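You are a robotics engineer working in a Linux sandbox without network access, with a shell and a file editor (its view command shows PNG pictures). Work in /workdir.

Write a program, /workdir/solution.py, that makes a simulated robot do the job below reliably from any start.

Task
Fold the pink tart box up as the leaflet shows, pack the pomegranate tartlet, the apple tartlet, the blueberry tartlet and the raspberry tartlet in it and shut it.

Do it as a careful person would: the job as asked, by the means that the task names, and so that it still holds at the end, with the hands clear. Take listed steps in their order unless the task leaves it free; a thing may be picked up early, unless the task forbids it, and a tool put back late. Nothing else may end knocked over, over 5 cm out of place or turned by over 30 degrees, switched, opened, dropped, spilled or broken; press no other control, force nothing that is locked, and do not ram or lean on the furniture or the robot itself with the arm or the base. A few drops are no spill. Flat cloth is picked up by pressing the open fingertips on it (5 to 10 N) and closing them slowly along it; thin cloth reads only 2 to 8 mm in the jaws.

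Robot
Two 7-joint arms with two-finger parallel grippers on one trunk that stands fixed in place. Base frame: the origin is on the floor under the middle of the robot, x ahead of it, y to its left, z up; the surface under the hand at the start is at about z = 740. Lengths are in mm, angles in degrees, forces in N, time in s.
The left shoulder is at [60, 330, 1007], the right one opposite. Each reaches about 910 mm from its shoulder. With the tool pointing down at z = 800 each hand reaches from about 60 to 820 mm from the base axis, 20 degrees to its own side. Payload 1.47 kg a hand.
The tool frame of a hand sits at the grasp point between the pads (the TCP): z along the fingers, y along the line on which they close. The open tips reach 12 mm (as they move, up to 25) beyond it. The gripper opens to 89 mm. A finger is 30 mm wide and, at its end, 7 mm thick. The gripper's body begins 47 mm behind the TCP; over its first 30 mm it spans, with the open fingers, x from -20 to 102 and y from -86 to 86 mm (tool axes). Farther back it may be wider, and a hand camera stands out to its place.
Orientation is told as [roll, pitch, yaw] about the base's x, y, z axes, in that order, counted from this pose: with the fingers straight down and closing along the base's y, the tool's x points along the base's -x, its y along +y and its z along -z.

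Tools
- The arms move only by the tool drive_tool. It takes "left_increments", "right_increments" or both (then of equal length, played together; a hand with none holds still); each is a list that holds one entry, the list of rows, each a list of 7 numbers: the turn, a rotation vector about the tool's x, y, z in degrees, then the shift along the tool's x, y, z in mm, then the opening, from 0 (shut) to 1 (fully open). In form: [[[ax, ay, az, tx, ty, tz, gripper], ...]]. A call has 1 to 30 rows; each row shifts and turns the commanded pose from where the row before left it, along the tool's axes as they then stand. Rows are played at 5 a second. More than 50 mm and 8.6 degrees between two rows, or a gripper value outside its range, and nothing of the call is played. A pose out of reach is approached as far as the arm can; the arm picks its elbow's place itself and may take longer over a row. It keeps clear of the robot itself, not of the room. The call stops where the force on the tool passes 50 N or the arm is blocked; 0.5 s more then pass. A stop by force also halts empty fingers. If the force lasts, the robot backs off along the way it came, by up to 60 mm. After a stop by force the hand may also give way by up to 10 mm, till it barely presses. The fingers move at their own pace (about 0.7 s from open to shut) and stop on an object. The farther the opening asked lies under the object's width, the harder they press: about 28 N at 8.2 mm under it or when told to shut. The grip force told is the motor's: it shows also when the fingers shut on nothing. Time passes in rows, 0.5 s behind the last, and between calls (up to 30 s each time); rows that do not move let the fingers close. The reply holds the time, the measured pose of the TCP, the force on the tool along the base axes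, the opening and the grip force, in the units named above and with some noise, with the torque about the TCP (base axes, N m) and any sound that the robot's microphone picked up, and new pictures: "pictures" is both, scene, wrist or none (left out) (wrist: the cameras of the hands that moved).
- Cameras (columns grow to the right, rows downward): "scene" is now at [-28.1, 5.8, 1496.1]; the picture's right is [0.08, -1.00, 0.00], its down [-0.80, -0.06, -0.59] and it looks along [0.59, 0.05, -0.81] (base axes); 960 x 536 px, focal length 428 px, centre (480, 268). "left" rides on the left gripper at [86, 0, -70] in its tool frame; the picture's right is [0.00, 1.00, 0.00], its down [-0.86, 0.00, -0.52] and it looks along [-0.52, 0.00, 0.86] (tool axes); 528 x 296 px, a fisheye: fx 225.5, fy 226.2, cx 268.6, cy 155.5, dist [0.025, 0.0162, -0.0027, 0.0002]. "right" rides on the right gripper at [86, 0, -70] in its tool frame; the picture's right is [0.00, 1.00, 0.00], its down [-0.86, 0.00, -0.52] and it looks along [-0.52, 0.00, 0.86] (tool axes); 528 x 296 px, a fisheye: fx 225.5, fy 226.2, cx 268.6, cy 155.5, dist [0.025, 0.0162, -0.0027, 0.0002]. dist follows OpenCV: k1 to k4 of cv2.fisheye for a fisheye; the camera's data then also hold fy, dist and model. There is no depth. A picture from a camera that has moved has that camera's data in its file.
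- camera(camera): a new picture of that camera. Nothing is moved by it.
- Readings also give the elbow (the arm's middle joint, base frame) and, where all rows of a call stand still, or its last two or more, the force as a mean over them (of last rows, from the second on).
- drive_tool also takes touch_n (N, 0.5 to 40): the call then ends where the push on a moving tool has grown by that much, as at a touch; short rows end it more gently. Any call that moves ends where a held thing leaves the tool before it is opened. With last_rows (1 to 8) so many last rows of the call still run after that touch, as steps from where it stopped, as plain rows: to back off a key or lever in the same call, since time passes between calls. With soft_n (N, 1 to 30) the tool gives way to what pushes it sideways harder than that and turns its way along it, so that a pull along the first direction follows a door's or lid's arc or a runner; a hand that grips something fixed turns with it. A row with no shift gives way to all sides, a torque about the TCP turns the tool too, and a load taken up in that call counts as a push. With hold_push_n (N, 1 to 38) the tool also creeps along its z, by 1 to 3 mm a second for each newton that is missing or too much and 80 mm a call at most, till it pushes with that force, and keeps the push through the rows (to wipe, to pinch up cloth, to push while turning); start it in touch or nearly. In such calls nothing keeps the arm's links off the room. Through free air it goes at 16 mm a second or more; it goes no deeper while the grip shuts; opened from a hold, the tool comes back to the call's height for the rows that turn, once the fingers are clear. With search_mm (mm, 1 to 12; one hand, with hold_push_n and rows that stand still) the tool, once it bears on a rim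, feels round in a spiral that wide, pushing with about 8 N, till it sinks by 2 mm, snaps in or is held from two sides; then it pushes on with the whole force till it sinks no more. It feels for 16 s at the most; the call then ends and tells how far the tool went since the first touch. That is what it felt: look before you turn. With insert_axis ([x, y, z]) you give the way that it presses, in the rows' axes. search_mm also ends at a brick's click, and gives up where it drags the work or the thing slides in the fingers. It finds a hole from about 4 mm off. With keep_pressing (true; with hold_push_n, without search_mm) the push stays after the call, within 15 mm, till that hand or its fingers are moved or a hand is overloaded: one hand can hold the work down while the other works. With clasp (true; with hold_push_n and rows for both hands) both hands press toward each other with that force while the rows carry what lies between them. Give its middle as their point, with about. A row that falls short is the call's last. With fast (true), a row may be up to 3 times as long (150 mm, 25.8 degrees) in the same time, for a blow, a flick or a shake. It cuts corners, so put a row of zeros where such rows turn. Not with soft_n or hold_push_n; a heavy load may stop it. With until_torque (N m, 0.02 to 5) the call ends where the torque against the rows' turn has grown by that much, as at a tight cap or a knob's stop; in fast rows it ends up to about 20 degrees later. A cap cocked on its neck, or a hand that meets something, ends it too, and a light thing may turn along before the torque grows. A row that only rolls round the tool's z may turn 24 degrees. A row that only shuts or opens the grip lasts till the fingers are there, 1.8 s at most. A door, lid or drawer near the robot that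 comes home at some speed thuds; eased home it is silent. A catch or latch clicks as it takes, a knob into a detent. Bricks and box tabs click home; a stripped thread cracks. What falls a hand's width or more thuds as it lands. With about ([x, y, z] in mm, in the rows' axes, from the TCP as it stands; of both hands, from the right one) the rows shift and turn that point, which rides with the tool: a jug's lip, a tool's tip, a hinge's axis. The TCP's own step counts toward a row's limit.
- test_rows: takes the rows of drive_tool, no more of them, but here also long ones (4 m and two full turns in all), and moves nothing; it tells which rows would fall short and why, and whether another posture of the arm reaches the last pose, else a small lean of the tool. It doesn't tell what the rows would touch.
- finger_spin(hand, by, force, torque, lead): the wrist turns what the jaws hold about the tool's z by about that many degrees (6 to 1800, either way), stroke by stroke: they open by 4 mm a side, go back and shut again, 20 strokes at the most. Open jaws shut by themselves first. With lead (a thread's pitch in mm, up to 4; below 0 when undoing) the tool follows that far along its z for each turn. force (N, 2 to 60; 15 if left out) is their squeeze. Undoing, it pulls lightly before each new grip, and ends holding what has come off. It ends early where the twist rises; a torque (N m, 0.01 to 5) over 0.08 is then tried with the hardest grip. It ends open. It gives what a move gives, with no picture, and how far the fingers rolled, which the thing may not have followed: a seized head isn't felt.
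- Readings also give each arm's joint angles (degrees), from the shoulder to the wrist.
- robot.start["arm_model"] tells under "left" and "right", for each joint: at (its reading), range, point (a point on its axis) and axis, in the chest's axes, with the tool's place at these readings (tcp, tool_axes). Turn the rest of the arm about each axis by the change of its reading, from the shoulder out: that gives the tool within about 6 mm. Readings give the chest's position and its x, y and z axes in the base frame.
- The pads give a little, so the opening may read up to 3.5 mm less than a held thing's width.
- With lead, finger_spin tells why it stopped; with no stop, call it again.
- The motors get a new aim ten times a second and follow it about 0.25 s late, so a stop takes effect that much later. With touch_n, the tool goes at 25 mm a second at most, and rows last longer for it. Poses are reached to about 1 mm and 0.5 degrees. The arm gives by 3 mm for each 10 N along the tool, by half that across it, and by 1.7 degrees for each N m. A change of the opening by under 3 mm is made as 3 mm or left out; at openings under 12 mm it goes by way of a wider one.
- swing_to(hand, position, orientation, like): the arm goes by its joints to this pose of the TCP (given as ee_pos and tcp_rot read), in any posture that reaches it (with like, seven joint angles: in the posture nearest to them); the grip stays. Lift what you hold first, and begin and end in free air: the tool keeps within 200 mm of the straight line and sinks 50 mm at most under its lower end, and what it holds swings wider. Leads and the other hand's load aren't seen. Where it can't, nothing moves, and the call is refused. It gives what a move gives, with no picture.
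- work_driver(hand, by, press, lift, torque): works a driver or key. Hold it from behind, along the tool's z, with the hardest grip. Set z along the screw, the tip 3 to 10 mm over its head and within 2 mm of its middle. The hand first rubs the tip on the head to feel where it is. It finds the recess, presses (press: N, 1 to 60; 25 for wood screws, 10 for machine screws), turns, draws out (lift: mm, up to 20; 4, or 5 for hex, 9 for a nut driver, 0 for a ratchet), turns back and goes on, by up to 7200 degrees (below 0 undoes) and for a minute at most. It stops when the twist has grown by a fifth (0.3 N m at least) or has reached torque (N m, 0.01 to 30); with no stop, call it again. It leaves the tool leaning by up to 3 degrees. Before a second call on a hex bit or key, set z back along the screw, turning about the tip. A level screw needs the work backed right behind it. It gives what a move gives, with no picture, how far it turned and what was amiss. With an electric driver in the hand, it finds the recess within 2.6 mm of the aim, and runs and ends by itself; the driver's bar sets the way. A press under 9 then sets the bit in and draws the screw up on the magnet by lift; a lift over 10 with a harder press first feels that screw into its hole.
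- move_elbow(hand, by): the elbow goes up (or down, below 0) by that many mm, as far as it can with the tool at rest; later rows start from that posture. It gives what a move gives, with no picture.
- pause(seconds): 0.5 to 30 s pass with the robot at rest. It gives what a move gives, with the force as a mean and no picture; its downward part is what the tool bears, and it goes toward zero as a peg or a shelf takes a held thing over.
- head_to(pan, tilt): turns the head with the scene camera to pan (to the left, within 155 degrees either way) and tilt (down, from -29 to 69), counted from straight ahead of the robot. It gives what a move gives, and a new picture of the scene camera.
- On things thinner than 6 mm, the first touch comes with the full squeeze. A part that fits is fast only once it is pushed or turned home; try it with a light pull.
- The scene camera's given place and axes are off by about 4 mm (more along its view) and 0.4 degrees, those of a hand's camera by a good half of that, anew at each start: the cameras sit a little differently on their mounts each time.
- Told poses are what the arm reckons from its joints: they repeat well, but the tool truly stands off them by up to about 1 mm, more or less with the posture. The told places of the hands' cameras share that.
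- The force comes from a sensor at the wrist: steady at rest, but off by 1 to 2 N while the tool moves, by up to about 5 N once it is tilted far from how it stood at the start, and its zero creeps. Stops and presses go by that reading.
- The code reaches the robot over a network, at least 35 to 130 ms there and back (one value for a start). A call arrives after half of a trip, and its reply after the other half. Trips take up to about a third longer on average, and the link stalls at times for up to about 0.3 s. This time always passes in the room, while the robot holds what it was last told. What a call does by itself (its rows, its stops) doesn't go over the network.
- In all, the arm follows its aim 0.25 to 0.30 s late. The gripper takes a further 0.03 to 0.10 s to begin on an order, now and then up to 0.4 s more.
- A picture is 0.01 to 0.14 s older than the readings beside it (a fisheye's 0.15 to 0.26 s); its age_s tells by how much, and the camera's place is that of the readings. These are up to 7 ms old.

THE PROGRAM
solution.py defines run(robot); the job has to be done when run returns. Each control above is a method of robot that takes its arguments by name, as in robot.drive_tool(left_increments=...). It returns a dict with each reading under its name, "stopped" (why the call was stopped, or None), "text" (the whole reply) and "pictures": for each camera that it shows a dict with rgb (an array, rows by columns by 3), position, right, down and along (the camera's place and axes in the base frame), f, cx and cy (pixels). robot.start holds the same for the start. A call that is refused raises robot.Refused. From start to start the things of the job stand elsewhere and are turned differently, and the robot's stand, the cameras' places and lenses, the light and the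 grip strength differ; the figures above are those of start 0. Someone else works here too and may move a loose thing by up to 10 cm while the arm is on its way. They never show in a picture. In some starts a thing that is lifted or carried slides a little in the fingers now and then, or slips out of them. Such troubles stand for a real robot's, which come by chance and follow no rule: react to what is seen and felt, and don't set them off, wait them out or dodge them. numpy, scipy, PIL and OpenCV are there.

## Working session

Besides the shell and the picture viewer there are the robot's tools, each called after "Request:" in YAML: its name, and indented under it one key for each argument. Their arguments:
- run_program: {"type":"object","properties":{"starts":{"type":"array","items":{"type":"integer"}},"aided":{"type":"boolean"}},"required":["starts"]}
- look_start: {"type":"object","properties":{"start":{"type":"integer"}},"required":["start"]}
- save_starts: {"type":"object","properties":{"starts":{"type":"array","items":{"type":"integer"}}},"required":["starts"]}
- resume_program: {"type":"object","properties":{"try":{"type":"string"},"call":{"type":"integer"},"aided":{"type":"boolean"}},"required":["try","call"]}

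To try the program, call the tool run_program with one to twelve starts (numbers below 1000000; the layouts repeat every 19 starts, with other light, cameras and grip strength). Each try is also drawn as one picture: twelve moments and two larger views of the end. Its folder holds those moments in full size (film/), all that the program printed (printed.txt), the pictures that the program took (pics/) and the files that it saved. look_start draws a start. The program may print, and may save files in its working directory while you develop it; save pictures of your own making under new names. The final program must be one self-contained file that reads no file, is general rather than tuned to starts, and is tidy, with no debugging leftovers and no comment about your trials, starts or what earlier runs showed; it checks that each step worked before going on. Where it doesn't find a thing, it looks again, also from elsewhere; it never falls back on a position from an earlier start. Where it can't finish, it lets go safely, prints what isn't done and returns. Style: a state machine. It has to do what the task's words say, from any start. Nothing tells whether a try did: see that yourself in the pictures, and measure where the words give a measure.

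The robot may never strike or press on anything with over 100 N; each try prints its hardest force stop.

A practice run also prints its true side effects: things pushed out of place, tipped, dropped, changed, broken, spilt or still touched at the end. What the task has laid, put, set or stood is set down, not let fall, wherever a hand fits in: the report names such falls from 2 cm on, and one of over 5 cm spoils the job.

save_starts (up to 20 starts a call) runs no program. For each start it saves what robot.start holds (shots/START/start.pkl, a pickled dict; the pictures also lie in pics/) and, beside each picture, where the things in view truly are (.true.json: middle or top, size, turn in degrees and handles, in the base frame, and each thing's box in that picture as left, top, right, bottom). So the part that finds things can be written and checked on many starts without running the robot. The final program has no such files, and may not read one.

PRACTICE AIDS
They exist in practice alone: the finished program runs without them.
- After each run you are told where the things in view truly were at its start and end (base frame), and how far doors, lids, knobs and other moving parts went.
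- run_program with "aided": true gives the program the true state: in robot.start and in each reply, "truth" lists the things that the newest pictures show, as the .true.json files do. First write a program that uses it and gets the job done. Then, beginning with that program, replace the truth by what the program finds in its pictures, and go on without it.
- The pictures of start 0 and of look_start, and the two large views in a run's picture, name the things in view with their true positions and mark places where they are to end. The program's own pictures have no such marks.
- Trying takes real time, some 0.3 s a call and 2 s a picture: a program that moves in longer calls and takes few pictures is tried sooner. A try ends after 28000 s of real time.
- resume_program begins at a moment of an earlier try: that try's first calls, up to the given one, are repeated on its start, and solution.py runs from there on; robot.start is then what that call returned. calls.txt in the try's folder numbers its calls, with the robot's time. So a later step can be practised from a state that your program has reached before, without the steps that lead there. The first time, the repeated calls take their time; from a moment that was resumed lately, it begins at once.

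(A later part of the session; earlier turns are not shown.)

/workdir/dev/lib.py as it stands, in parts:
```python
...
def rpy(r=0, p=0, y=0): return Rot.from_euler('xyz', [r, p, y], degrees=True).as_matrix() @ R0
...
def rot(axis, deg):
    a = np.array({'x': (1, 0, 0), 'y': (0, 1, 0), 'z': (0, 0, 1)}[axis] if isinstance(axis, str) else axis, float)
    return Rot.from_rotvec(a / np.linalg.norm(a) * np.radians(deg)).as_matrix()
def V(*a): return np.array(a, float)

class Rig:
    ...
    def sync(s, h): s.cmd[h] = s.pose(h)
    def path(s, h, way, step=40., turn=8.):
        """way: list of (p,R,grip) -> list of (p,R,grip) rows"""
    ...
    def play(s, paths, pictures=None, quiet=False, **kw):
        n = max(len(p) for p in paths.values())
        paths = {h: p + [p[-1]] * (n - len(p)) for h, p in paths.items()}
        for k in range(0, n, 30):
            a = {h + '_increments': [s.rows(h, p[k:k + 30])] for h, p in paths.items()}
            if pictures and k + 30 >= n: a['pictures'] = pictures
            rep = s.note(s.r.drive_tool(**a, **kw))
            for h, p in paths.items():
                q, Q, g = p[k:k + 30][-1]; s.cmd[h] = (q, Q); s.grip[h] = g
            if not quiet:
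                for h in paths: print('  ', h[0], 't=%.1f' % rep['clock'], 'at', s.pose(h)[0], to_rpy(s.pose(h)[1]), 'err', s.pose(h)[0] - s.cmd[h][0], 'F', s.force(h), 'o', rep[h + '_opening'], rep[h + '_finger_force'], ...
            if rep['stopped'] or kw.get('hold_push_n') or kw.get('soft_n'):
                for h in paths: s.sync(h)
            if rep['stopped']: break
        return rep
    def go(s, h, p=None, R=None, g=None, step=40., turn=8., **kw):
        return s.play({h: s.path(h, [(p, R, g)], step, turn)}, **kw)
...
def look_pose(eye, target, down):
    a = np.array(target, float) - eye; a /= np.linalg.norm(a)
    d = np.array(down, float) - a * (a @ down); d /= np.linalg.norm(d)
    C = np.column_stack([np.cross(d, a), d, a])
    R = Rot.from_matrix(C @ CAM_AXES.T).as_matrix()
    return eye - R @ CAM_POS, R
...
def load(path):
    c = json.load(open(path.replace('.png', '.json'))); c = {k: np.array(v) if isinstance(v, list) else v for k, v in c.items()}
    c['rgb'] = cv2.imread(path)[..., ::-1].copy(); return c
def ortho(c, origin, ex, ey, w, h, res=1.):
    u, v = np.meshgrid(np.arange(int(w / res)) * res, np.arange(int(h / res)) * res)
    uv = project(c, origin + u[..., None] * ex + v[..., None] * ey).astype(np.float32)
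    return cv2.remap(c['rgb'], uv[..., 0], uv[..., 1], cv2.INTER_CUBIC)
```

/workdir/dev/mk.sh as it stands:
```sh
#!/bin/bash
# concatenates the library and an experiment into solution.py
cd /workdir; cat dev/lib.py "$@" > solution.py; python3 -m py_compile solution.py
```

View /workdir/v/a.png

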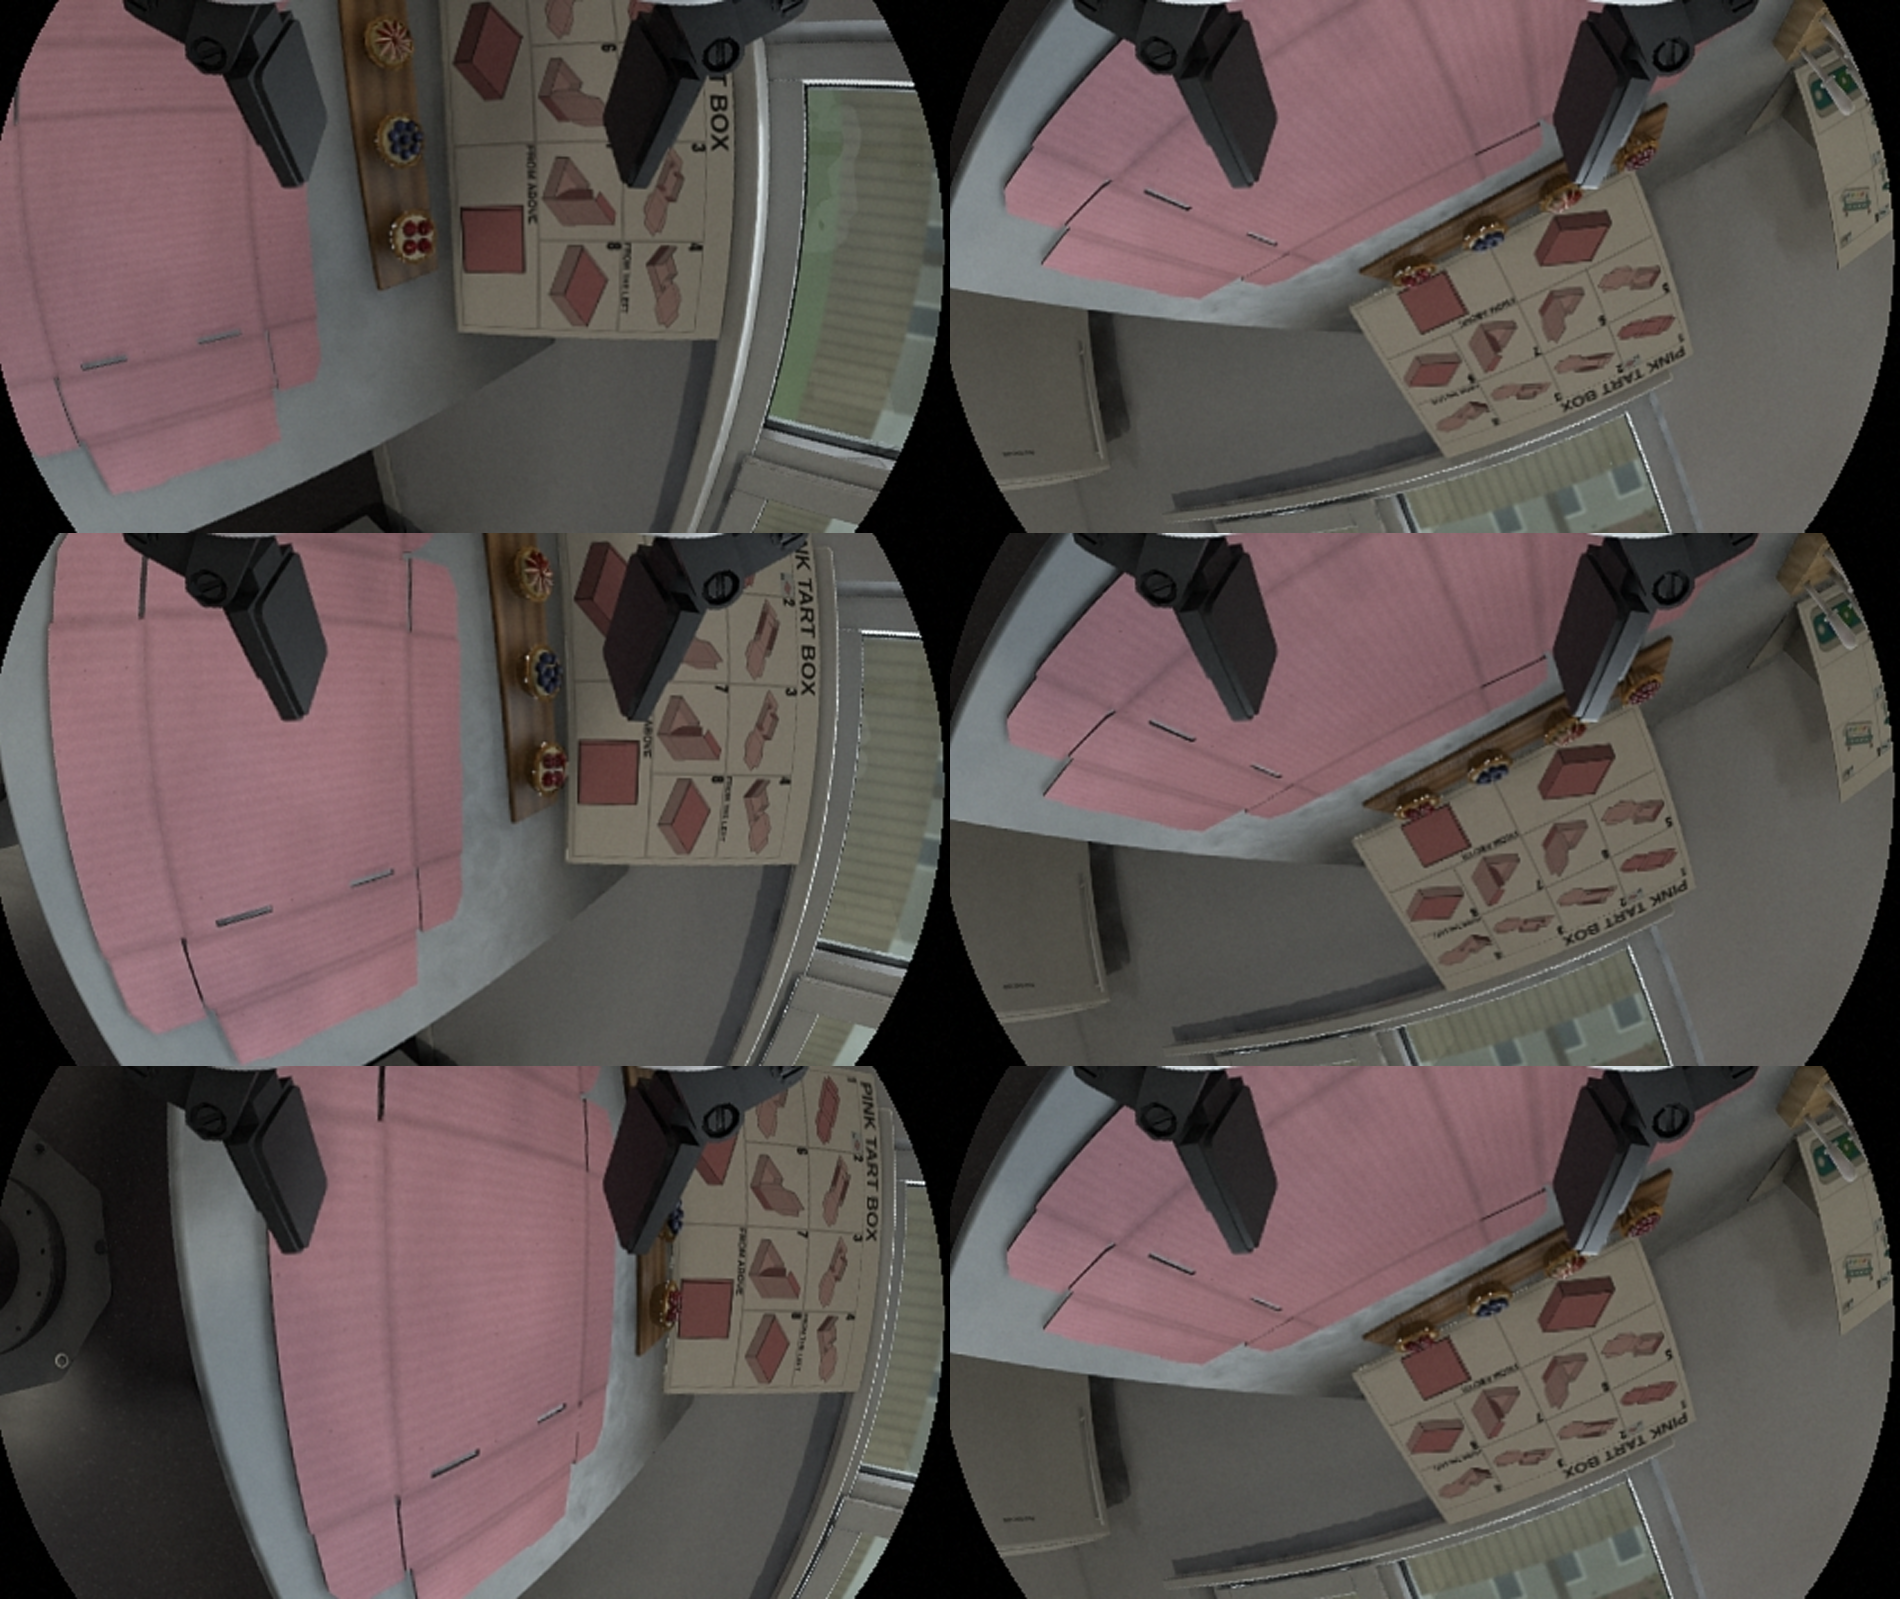

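View /workdir/runs/002_start0/film.png

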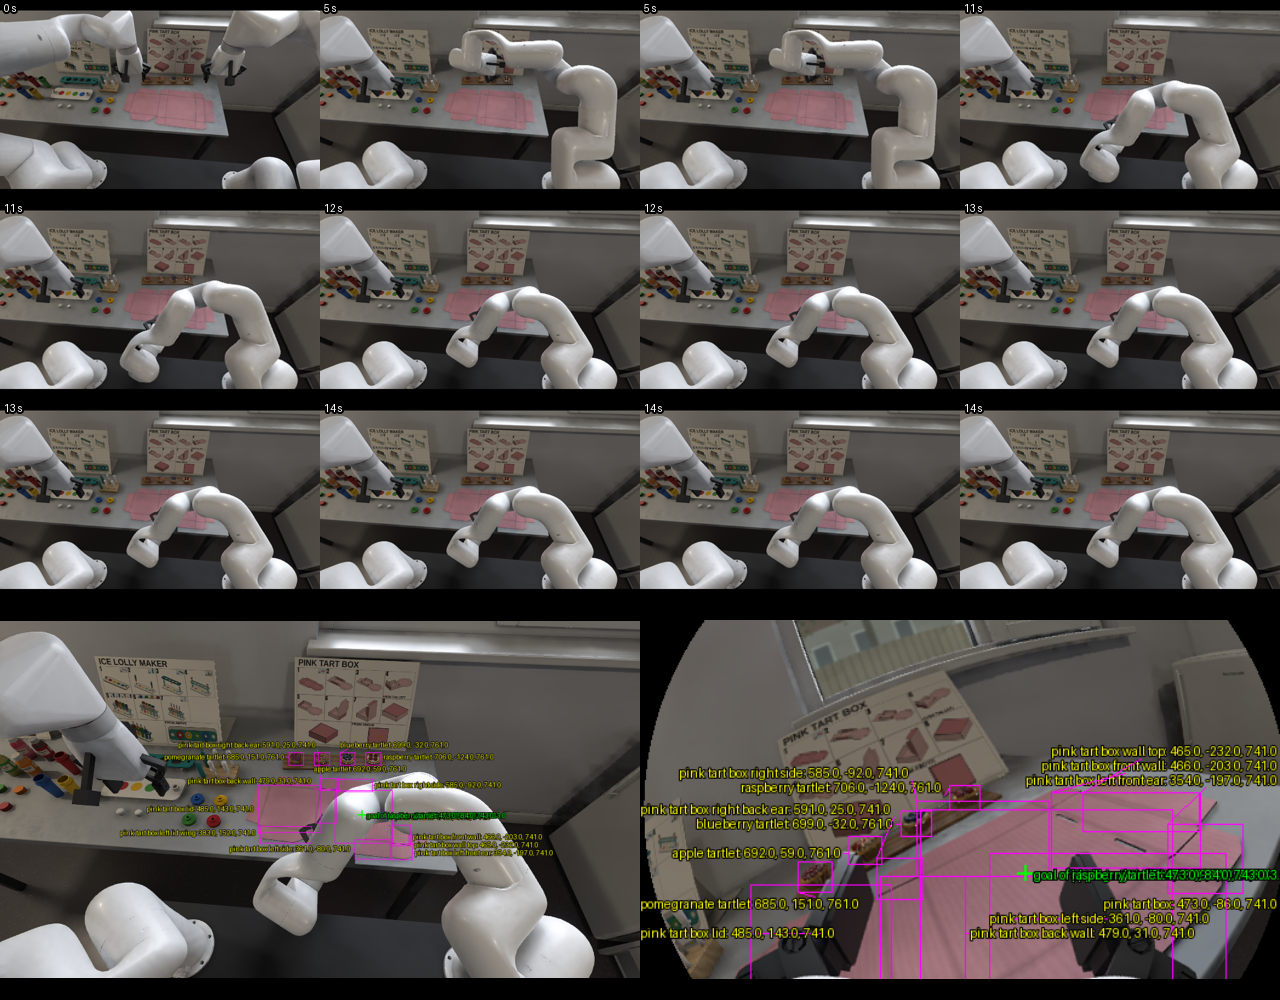

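```bash
cd /workdir; python3 - <<'EOF'
s=open('dev/lib.py').read()
s=s.replace("""            if rep['stopped'] or kw.get('hold_push_n') or kw.get('soft_n'):
                for h in paths: s.sync(h)
            if rep['stopped']: break""","""            far = [l for l in rep['text'].split('\\n') if 'out of reach' in l]
            if far: print('  !!', far)
            if far or rep['stopped'] or kw.get('hold_push_n') or kw.get('soft_n'):
                for h in paths: s.sync(h)
            if far or rep['stopped']: break""")
open('dev/lib.py','w').write(s)
EOF
cat > dev/e1.py <<'EOF'
def run(robot):
    g = Rig(robot)
    g.go('left', V(300, 400, 1050), rpy())
    for x, y in ((473, -200), (473, -40), (480, 150), (480, 250)):
        if y > 200: g.go('left', V(200, 600, 1050), rpy(0,0,30))
        p, R = look_pose(V(x, y, 940), V(x, y, 740), V(1, 0, 0))
        rep = g.go('right', p, R, pictures='wrist')
    for y in (70, -40, -150):
        p, R = look_pose(V(660, y, 1000), V(830, y, 880), V(0, 0, 1))
        p[2] = max(p[2], 900)
        g.go('right', p, R, pictures='wrist')
    g.go('right', V(400, -100, 1000), rpy())
    rep = robot.head_to(pan=0, tilt=30)
    c = rep['pictures']['scene']
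    p = c['position'] + 330 * c['along'] + 80 * c['down']
    Rb = rpy(0, 30, 0)
    print(p)
    for yaw, gr in ((0, 1), (-90, 1), (-180, 1), (-180, .5), (-180, 0), (-90, 0), (0, 0)):
        g.go('right', p, Rb @ rot('z', -yaw), gr, turn=8.5)
        g.go('right'); g.go('right', pictures='both')
EOF
dev/mk.sh dev/e1.py
```

```text
(no output)
```

Request:
run_program:
  starts: [0]
  aided: true

```text
start 0: the program ran to its end; ended at 50 s after 32 calls; force stops 0; side effects: none; picture: runs/003_start0/film.png
truly, at the start (base frame, mm): pink tart box middle [473.0, -86.0, 741.0], turned -3.0 degrees; pomegranate tartlet middle [685.0, 151.0, 761.0], turned -86.0 degrees; pink tart box inside top [473.0, -84.0, 743.0], turned -3.0 degrees; apple tartlet middle [692.0, 59.0, 761.0], turned -46.0 degrees; blueberry tartlet middle [699.0, -32.0, 761.0], turned -6.0 degrees; raspberry tartlet middle [706.0, -124.0, 761.0], turned 34.0 degrees; pink tart box left lid wing middle [383.0, 152.0, 741.0], turned to 0.0 degrees (shut 90.0, open 0.0); pink tart box lid middle [485.0, 143.0, 741.0], turned to 0.0 degrees (shut 90.0, open 0.0); pink tart box lid flap middle [491.0, 251.0, 741.0], turned to 0.0 degrees (shut 90.0, open 0.0); pink tart box back wall middle [479.0, 31.0, 741.0], turned to -0.0 degrees (shut 90.0, open 0.0); pink tart box left back ear middle [367.0, 37.0, 741.0], turned to 0.0 degrees (shut 90.0, open 0.0); lolly stick middle [570.0, 360.0, 795.0], turned -90.0 degrees; pink tart box front wall middle [466.0, -203.0, 741.0], turned to -0.0 degrees (shut 90.0, open 0.0); pink tart box wall top middle [465.0, -232.0, 741.0], turned to -0.0 degrees (shut 90.0, open 0.0); pink tart box left front ear middle [354.0,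 -197.0, 741.0], turned to -0.0 degrees (shut 90.0, open 0.0); pink tart box right lid wing middle [587.0, 141.0, 741.0], turned to 0.0 degrees (shut 90.0, open 0.0)
truly, at the end (base frame, mm): pink tart box middle [473.0, -86.0, 741.0], turned -3.0 degrees; pomegranate tartlet middle [685.0, 151.0, 761.0], turned -86.0 degrees; pink tart box inside top [473.0, -84.0, 743.0], turned -3.0 degrees; apple tartlet middle [692.0, 59.0, 761.0], turned -46.0 degrees; blueberry tartlet middle [699.0, -32.0, 761.0], turned -6.0 degrees; raspberry tartlet middle [706.0, -124.0, 761.0], turned 34.0 degrees; green mould lid middle [410.0, 450.0, 750.0], turned -90.0 degrees; red mould lid middle [410.0, 372.0, 750.0], turned -90.0 degrees; blue mould lid middle [488.0, 450.0, 750.0], turned -90.0 degrees; lolly stand base middle [520.0, 645.0, 754.0], turned -90.0 degrees
truly, parts that move: pink tart box left lid wing turns from 90 (shut) to 0 (open) degrees: 0 at the start, 0 to 0 on the way, 0 at the end; pink tart box lid turns from 90 (shut) to 0 (open) degrees: 0 at the start, 0 to 0 on the way, 0 at the end; pink tart box lid flap turns from 90 (shut) to 0 (open) degrees: 0 at the start, 0 to 0 on the way, 0 at the end; pink tart box back wall turns from 90 (shut) to 0 (open) degrees: -0 at the start, -0 to -0 on the way, -0 at the end; pink tart box left back ear turns from 90 (shut) to 0 (open) degrees: 0 at the start, 0 to 0 on the way, 0 at the end; pink tart box front wall turns from 90 (shut) to 0 (open) degrees: -0 at the start, -0 to -0 on the way, -0 at the end; pink tart box wall top turns from 90 (shut) to 0 (open) degrees: -0 at the start, -0 to -0 on the way, -0 at the end; pink tart box left front ear turns from 90 (shut) to 0 (open) degrees: -0 at the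 start, -0 to -0 on the way, -0 at the end
F [ 0.  -0.1 -0.2] o 88.9 0.0  
   r t=18.7 at [ 400.7 -100.1  999.5] [-0.3 -0.4 -0.2] err [ 0.7 -0.1 -0.5] F [-0.2  0.1  0. ] o 88.9 0.1  
[ 235.6   -0.6 1297. ]
   r t=24.1 at [ 236.2    0.8 1296.4] [-0.1 29.3 -0. ] err [ 0.6  1.4 -0.6] F [-0.1 -0.7 -0.1] o 88.9 0.1  
   r t=24.9 at [ 236.1    0.9 1296.7] [-0.4 29.7 -0.2] err [ 0.5  1.5 -0.3] F [ 0.  -0.6 -0.2] o 88.9 0.0  
   r t=25.8 at [ 236.1    1.  1296.6] [-0.4 29.7 -0.2] err [ 0.5  1.6 -0.4] F [ 0.1 -0.6 -0.2] o 88.9 0.0  
   r t=28.6 at [ 235.1    1.5 1296.8] [-29.9  -0.3 -90. ] err [-0.5  2.1 -0.2] F [-0.4 -0.5  0.3] o 88.9 0.1  
   r t=29.5 at [ 235.4    1.6 1296.6] [-29.9  -0.2 -89.9] err [-0.2  2.2 -0.4] F [ 0.  -0.6  0.1] o 88.9 0.1  
   r t=30.3 at [ 235.4    1.6 1296.6] [-29.9  -0.2 -89.9] err [-0.2  2.2 -0.4] F [ 0.2 -0.6  0.1] o 88.9 0.1  
   r t=33.2 at [ 235.3    1.4 1296.9] [  0.1 -29.8 179.8] err [-0.3  2.  -0.1] F [-0.1 -0.5 -0.4] o 88.9 0.0  
   r t=34.0 at [ 235.3    1.5 1296.6] [   0.   -29.9 -180. ] err [-0.3  2.1 -0.4] F [-0.1 -0.6  0. ] o 88.9 0.0  
   r t=34.9 at [ 235.3    1.5 1296.7] [   0.   -29.9 -180. ] err [-0.3  2.1 -0.3] F [ 0.  -0.5  0.1] o 88.9 0.0  
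   r t=36.1 at [ 235.3    1.5 1296.7] [   0.   -29.9 -180. ] err [-0.3  2.1 -0.3] F [-0.1 -0.6  0. ] o 44.1 0.1  
   r t=36.9 at [ 235.3    1.5 1296.7] [   0.   -29.9 -180. ] err [-0.3  2.1 -0.3] F [-0.1 -0.5 -0.1] o 44.1 0.0  
   r t=37.8 at [ 235.3    1.5 1296.7] [   0.   -29.9 -180. ] err [-0.3  2.1 -0.3] F [-0.2 -0.4 -0.2] o 44.1 0.1  
   r t=39.0 at [ 235.3    1.5 1296.7] [   0.   -29.9 -180. ] err [-0.3  2.1 -0.3] F [-0.1 -0.5 -0.1] o 0.0 22.4  
   r t=39.9 at [ 235.3    1.5 1296.7] [   0.   -29.9 -180. ] err [-0.3  2.1 -0.3] F [-0.1 -0.5 -0.2] o 0.0 22.4  
   r t=40.7 at [ 235.3    1.5 1296.7] [   0.   -29.9 -180. ] err [-0.3  2.1 -0.3] F [-0.1 -0.5  0. ] o 0.0 22.3  
   r t=43.6 at [ 235.5    1.4 1296.5] [-29.8  -0.1 -89.9] err [-0.1  2.  -0.5] F [-0.1 -0.6 -0.4] o 0.0 22.6  
   r t=44.4 at [ 235.7    1.1 1296.3] [-29.7  -0.1 -90.1] err [ 0.1  1.7 -0.7] F [-0.1 -0.4 -0.1] o 0.0 22.4  
   r t=45.2 at [ 235.7    1.1 1296.2] [-29.7  -0.1 -90.1] err [ 0.1  1.7 -0.8] F [ 0.  -0.5 -0.1] o 0.0 22.4  
   r t=48.1 at [ 235.6    1.1 1296.5] [-0.4 29.7  0. ] err [-0.   1.7 -0.5] F [-0.2 -0.2 -0.4] o 0.0 22.3  
   r t=48.9 at [ 235.7    1.2 1296.5] [-0.5 29.7 -0.2] err [ 0.1  1.8 -0.5] F [-0.1 -0.4 -0.2] o 0.0 22.7  
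   r t=49.8 at [ 235.6    1.1 1296.5] [-0.5 29.7 -0.2] err [-0.   1.7 -0.5] F [-0.2 -0.5 -0.3] o 0.0 21.9
```

```bash
cd /workdir; cat > dev/sheet.py <<'EOF'
import sys, cv2, numpy as np, glob
def sheet(files, out='v/a.png', cols=3, w=630, crop=None, flip=False):
    ims = []
    for f in files:
        i = cv2.imread(f)
        if crop: i = i[crop[1]:crop[3], crop[0]:crop[2]]
        if flip and 'scene' not in f: i = cv2.rotate(i, cv2.ROTATE_180)
        h = int(round(w * (i.shape[0] / i.shape[1] if crop else .56)))
        i = cv2.resize(i, (w, h), interpolation=cv2.INTER_CUBIC if w > i.shape[1] else cv2.INTER_AREA)
        cv2.putText(i, f.split('/')[-1][:-4], (4, 16), cv2.FONT_HERSHEY_SIMPLEX, .55, (0, 255, 255), 2)
        ims.append(i)
    while len(ims) % cols: ims.append(ims[0] * 0)
    cv2.imwrite(out, np.vstack([np.hstack(ims[k:k + cols]) for k in range(0, len(ims), cols)]))
if __name__ == '__main__':
    import argparse
    a = argparse.ArgumentParser(); a.add_argument('pat', nargs='?', default='*'); a.add_argument('-r'); a.add_argument('-c', type=int, default=3); a.add_argument('-w', type=int, default=560)
    a.add_argument('--crop'); a.add_argument('-s', default=':'); a.add_argument('-o', default='v/a.png'); a.add_argument('--flip', action='store_true'); a.add_argument('--film', action='store_true')
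    a = a.parse_args()
    run = sorted(glob.glob('runs/' + (a.r or '') + '*'))[-1]
    f = sorted(sum([glob.glob(f"{run}/{'film' if a.film else 'pics'}/*{p}.png") for p in a.pat.split(',')], []))
    f = eval('f[' + a.s + ']'); print(run, [x.split('/')[-1][:-4] for x in f])
    sheet(f, a.o, a.c, a.w, [int(v) for v in a.crop.split(',')] if a.crop else None, a.flip)
EOF
head -12 runs/003_start0/printed.txt; python3 dev/sheet.py right -s 1:8 -c 2 -w 850 --flip;  python3 dev/sheet.py scene -s 2: -c 4 -w 450 --crop 280,0,680,480 -o v/b.png
```

```text
   l t=2.0 at [ 299.   400.3 1049.6] [-0.3 -0.2 -0. ] err [-1.   0.3 -0.4] F [ 0.3 -0.3 -0.6] o 88.9 0.1  
   r t=5.0 at [ 509.9 -199.9  836.5] [-0.3 31.  -0.3] err [-0.7  0.1  0.8] F [-0.1 -0.4 -0.2] o 88.9 0.2  
   r t=6.5 at [511.  -40.7 835.4] [-0.5 31.1 -0.5] err [ 0.4 -0.7 -0.3] F [ 0.2 -0.5 -0.1] o 88.9 0.1  
   r t=7.8 at [511.5   6.9 835.9] [ 0.1 30.9  0. ] err [  -6.1 -143.1    0.2] F [-0.2 -0.4 -0.2] o 88.9 0.1  
  !! ['right hand out of reach, approached as far as the arm can: row 2 (row 2: joint 1 at its end (1 is at the shoulder); short by 29.0 mm and 0.0 degrees)']
   l t=10.4 at [ 200.8  598.9 1049.1] [ 0.1  0.  30.1] err [ 0.8 -1.1 -0.9] F [0.3 0.1 0.1] o 88.9 0.0  
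   r t=12.0 at [512.8   7.2 834.8] [ 0.1 30.9  0. ] err [  -4.8 -242.8   -0.9] F [-0.1 -0.4  0. ] o 88.9 0.0  
  !! ['right hand out of reach, approached as far as the arm can: row 1 (row 1: joint 1 at its end (1 is at the shoulder); short by 34.0 mm and 0.0 degrees)']
   r t=12.8 at [516.9   7.2 837.8] [ 0.2 29.9 -0.4] err [-250.   -62.8 -132.7] F [ 0.1 -0.5 -0.1] o 88.9 0.1  
  !! ['right hand out of reach, approached as far as the arm can: row 1 (row 1: joint 1 at its end (1 is at the shoulder); short by 32.0 mm and 6.0 degrees)']
   r t=14.1 at [601.  -11.  881.2] [ 0.5 12.2 -0.7] err [-165.9   29.   -89.3] F [-0.2  0.   0. ] o 88.9 0.0  
  !! ['right hand out of reach, approached as far as the arm can: row 3 (row 3: joint 1 at its end (1 is at the shoulder); short by 11.0 mm and 2.0 degrees)']
runs/003_start0 ['002_right', '004_right', '005_right', '008_right', '009_right', '010_right', '011_right']
runs/003_start0 ['017_scene', '020_scene', '023_scene', '026_scene', '029_scene', '032_scene', '035_scene']
```

View /workdir/v/a.png

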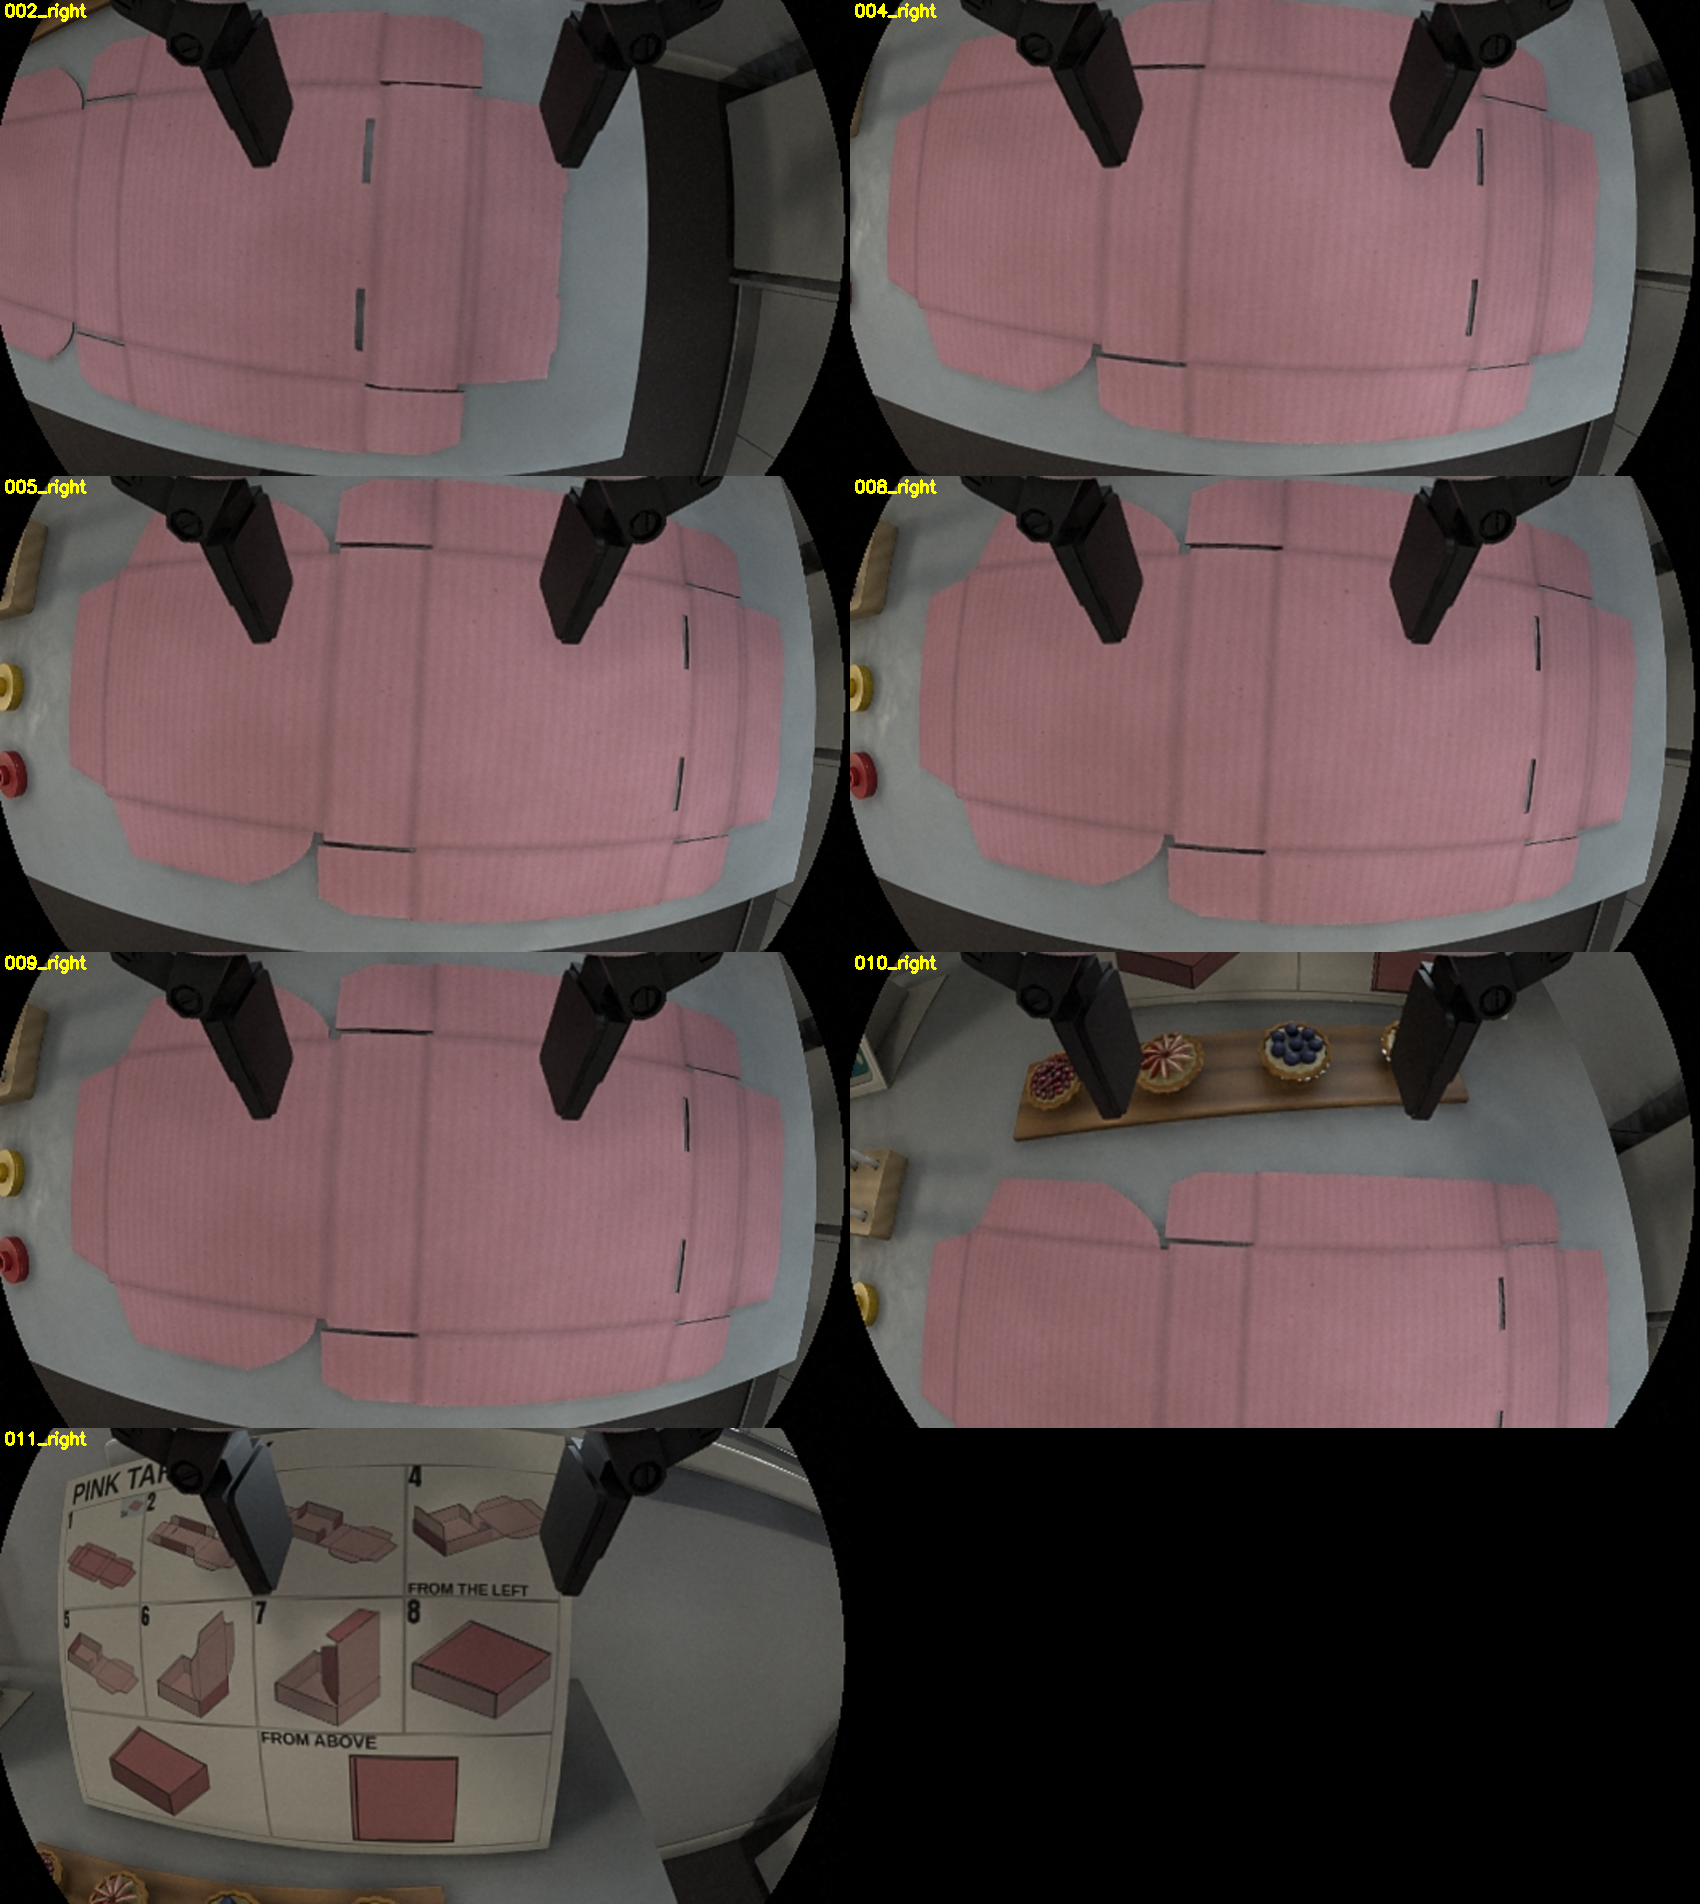

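View /workdir/v/b.png

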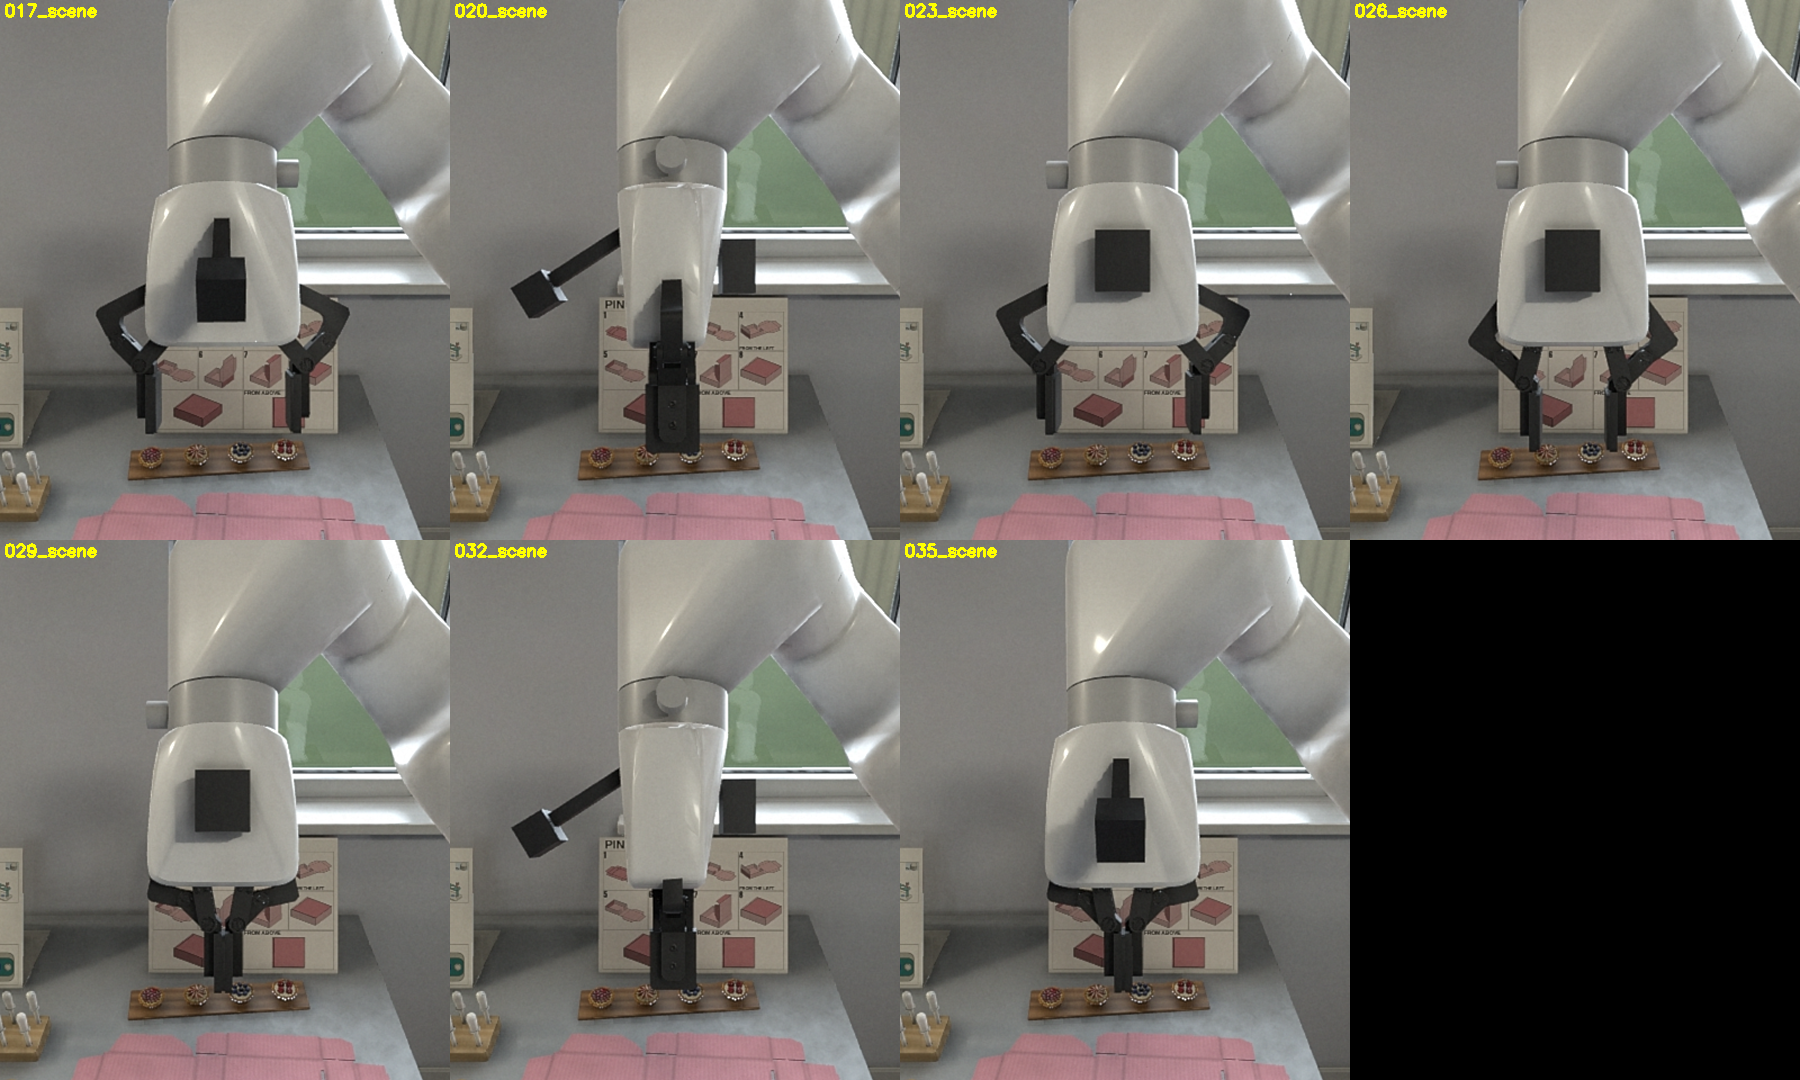

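```bash
cd /workdir; cat > dev/t1.py <<'EOF'
import sys; sys.path.insert(0,'dev')
from lib import *
# blank ortho
yaw=np.radians(-3.0); ex=V(np.cos(yaw),np.sin(yaw),0); ey=V(-np.sin(yaw),np.cos(yaw),0); o=V(473,-86,743)
ims=[]
res=.35
for f in ['002','005']:
    c=load(f'runs/003_start0/pics/{f}_right.png')
    im=ortho(c,o+160*ex+380*ey,-ey,-ex,600,320,res)[...,::-1].copy()
    im=cv2.convertScaleAbs(im,alpha=2.0,beta=-60)
    for Y in range(-200,381,50):
        u=int((380-Y)/res); cv2.line(im,(u,0),(u,12),(0,255,255),1); cv2.putText(im,str(Y),(u+2,24),0,.5,(0,255,255),1)
    for X in range(-150,151,50):
        v=int((160-X)/res); cv2.line(im,(0,v),(12,v),(0,255,255),1); cv2.putText(im,str(X),(14,v+4),0,.5,(0,255,255),1)
    ims.append(im)
cv2.imwrite('v/a.png',np.vstack(ims))
# gripper
Rb=rpy(0,29.8,0); p=V(235.5,1.5,1296.7)
ims=[]
for f in ['023','026','029','032']:
    c=load(f'runs/003_start0/pics/{f}_scene.png')
    im=ortho(c,p-110*Rb[:,1]*(-1)-200*Rb[:,2],-Rb[:,1],Rb[:,2],220,240,.5)[...,::-1].copy()
    im=cv2.convertScaleAbs(im,alpha=1.8,beta=0)
    for Y in range(-100,101,20):
        u=int((110+Y)/.5); cv2.line(im,(u,0),(u,480),(0,255,255) if Y else (0,0,255),1); 
    for Z in range(-200,41,20):
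        v=int((200+Z)/.5); cv2.line(im,(0,v),(440,v),(0,255,255) if Z else (0,0,255),1); cv2.putText(im,str(Z),(0,v-2),0,.4,(255,0,0),1)
    ims.append(cv2.resize(im,None,fx=1.6,fy=1.6))
cv2.imwrite('v/b.png',np.vstack([np.hstack(ims[:2]),np.hstack(ims[2:])]))
import glob
T={}
for s in range(19):
  seen={}
  for c in ['scene','left','right']:
    for t in json.load(open(f'shots/{s}/pics/000_{c}.true.json'))['things']: seen[t['name']]=t
  b=seen['pink tart box']; 
  ks=[k for k in seen if 'axis' in seen[k] and 'tart' in k]
  far=seen.get('pink tart box lid flap',seen.get('pink tart box lid',seen.get('pink tart box wall top')))
  d=V(*far['centre'])-V(*b['centre']); a=np.degrees(np.arctan2(-d[0],d[1])); a=(a+90)%180-90
  R=rot('z',a)
  for k in ks:
    for key in ('centre','pivot'):
      T.setdefault((k,key),[]).append(R.T@(V(*seen[k][key])-V(*b['centre'])))
for k,v in sorted(T.items()): print(k,len(v),np.mean(v,0),np.std(v,0))
EOF
python3 dev/t1.py
```

```text
('pink tart box back wall', 'centre') 14 [  0.1 117.4   0. ] [0.3 0.3 0. ]
('pink tart box back wall', 'pivot') 14 [ 0.1 91.8  0. ] [0.3 0.3 0. ]
('pink tart box front wall', 'centre') 18 [   0.  -117.1    0. ] [0.6 0.4 0. ]
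('pink tart box front wall', 'pivot') 18 [ -0.1 -91.5   0. ] [0.5 0.5 0. ]
('pink tart box inner wall', 'centre') 15 [   0.1 -174.5    0. ] [0.5 0.5 0. ]
('pink tart box inner wall', 'pivot') 15 [   0.  -149.2    0. ] [0.6 0.4 0. ]
('pink tart box left back ear', 'centre') 7 [-112.  117.    0.] [0.4 0.4 0. ]
('pink tart box left back ear', 'pivot') 7 [-112.9   88.6    0. ] [0.1 0.4 0. ]
('pink tart box left front ear', 'centre') 14 [-111.9 -117.4    0. ] [0.5 0.7 0. ]
('pink tart box left front ear', 'pivot') 14 [-112.7  -88.3    0. ] [0.5 0.4 0. ]
('pink tart box left lid wing', 'centre') 5 [-102.1  232.7    0. ] [0.3 0.1 0. ]
('pink tart box left lid wing', 'pivot') 5 [-82.1 229.7   0. ] [0.3 0.3 0. ]
('pink tart box left side', 'centre') 4 [-112.2    0.2    0. ] [0.5 0.3 0. ]
('pink tart box left side', 'pivot') 4 [-86.9  -0.1   0. ] [0.2 0.3 0. ]
('pink tart box lid', 'centre') 17 [  0.  229.4   0. ] [0.2 0.4 0. ]
('pink tart box lid', 'pivot') 17 [  0.  142.7   0. ] [0.4 0.4 0. ]
('pink tart box lid flap', 'centre') 10 [ -0.  336.7   0. ] [0.  0.5 0. ]
('pink tart box lid flap', 'pivot') 10 [ -0.1 315.7   0. ] [0.5 0.5 0. ]
('pink tart box right back ear', 'centre') 14 [112.1 116.9   0. ] [0.4 0.4 0. ]
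('pink tart box right back ear', 'pivot') 14 [112.6  88.3   0. ] [0.4 0.4 0. ]
('pink tart box right front ear', 'centre') 13 [ 112.1 -117.2    0. ] [0.5 0.5 0. ]
('pink tart box right front ear', 'pivot') 13 [112.8 -88.    0. ] [0.4 0.3 0. ]
('pink tart box right lid wing', 'centre') 15 [101.8 232.7   0. ] [0.3 0.3 0. ]
('pink tart box right lid wing', 'pivot') 15 [ 82.  229.3   0. ] [0.4 0.4 0. ]
('pink tart box right side', 'centre') 11 [112.3   0.1   0. ] [0.4 0.4 0. ]
('pink tart box right side', 'pivot') 11 [86.6  0.3  0. ] [0.4 0.2 0. ]
('pink tart box wall top', 'centre') 18 [   0.1 -146.2    0. ] [0.5 0.4 0. ]
('pink tart box wall top', 'pivot') 18 [   0.2 -142.4    0. ] [0.5 0.4 0. ]
```

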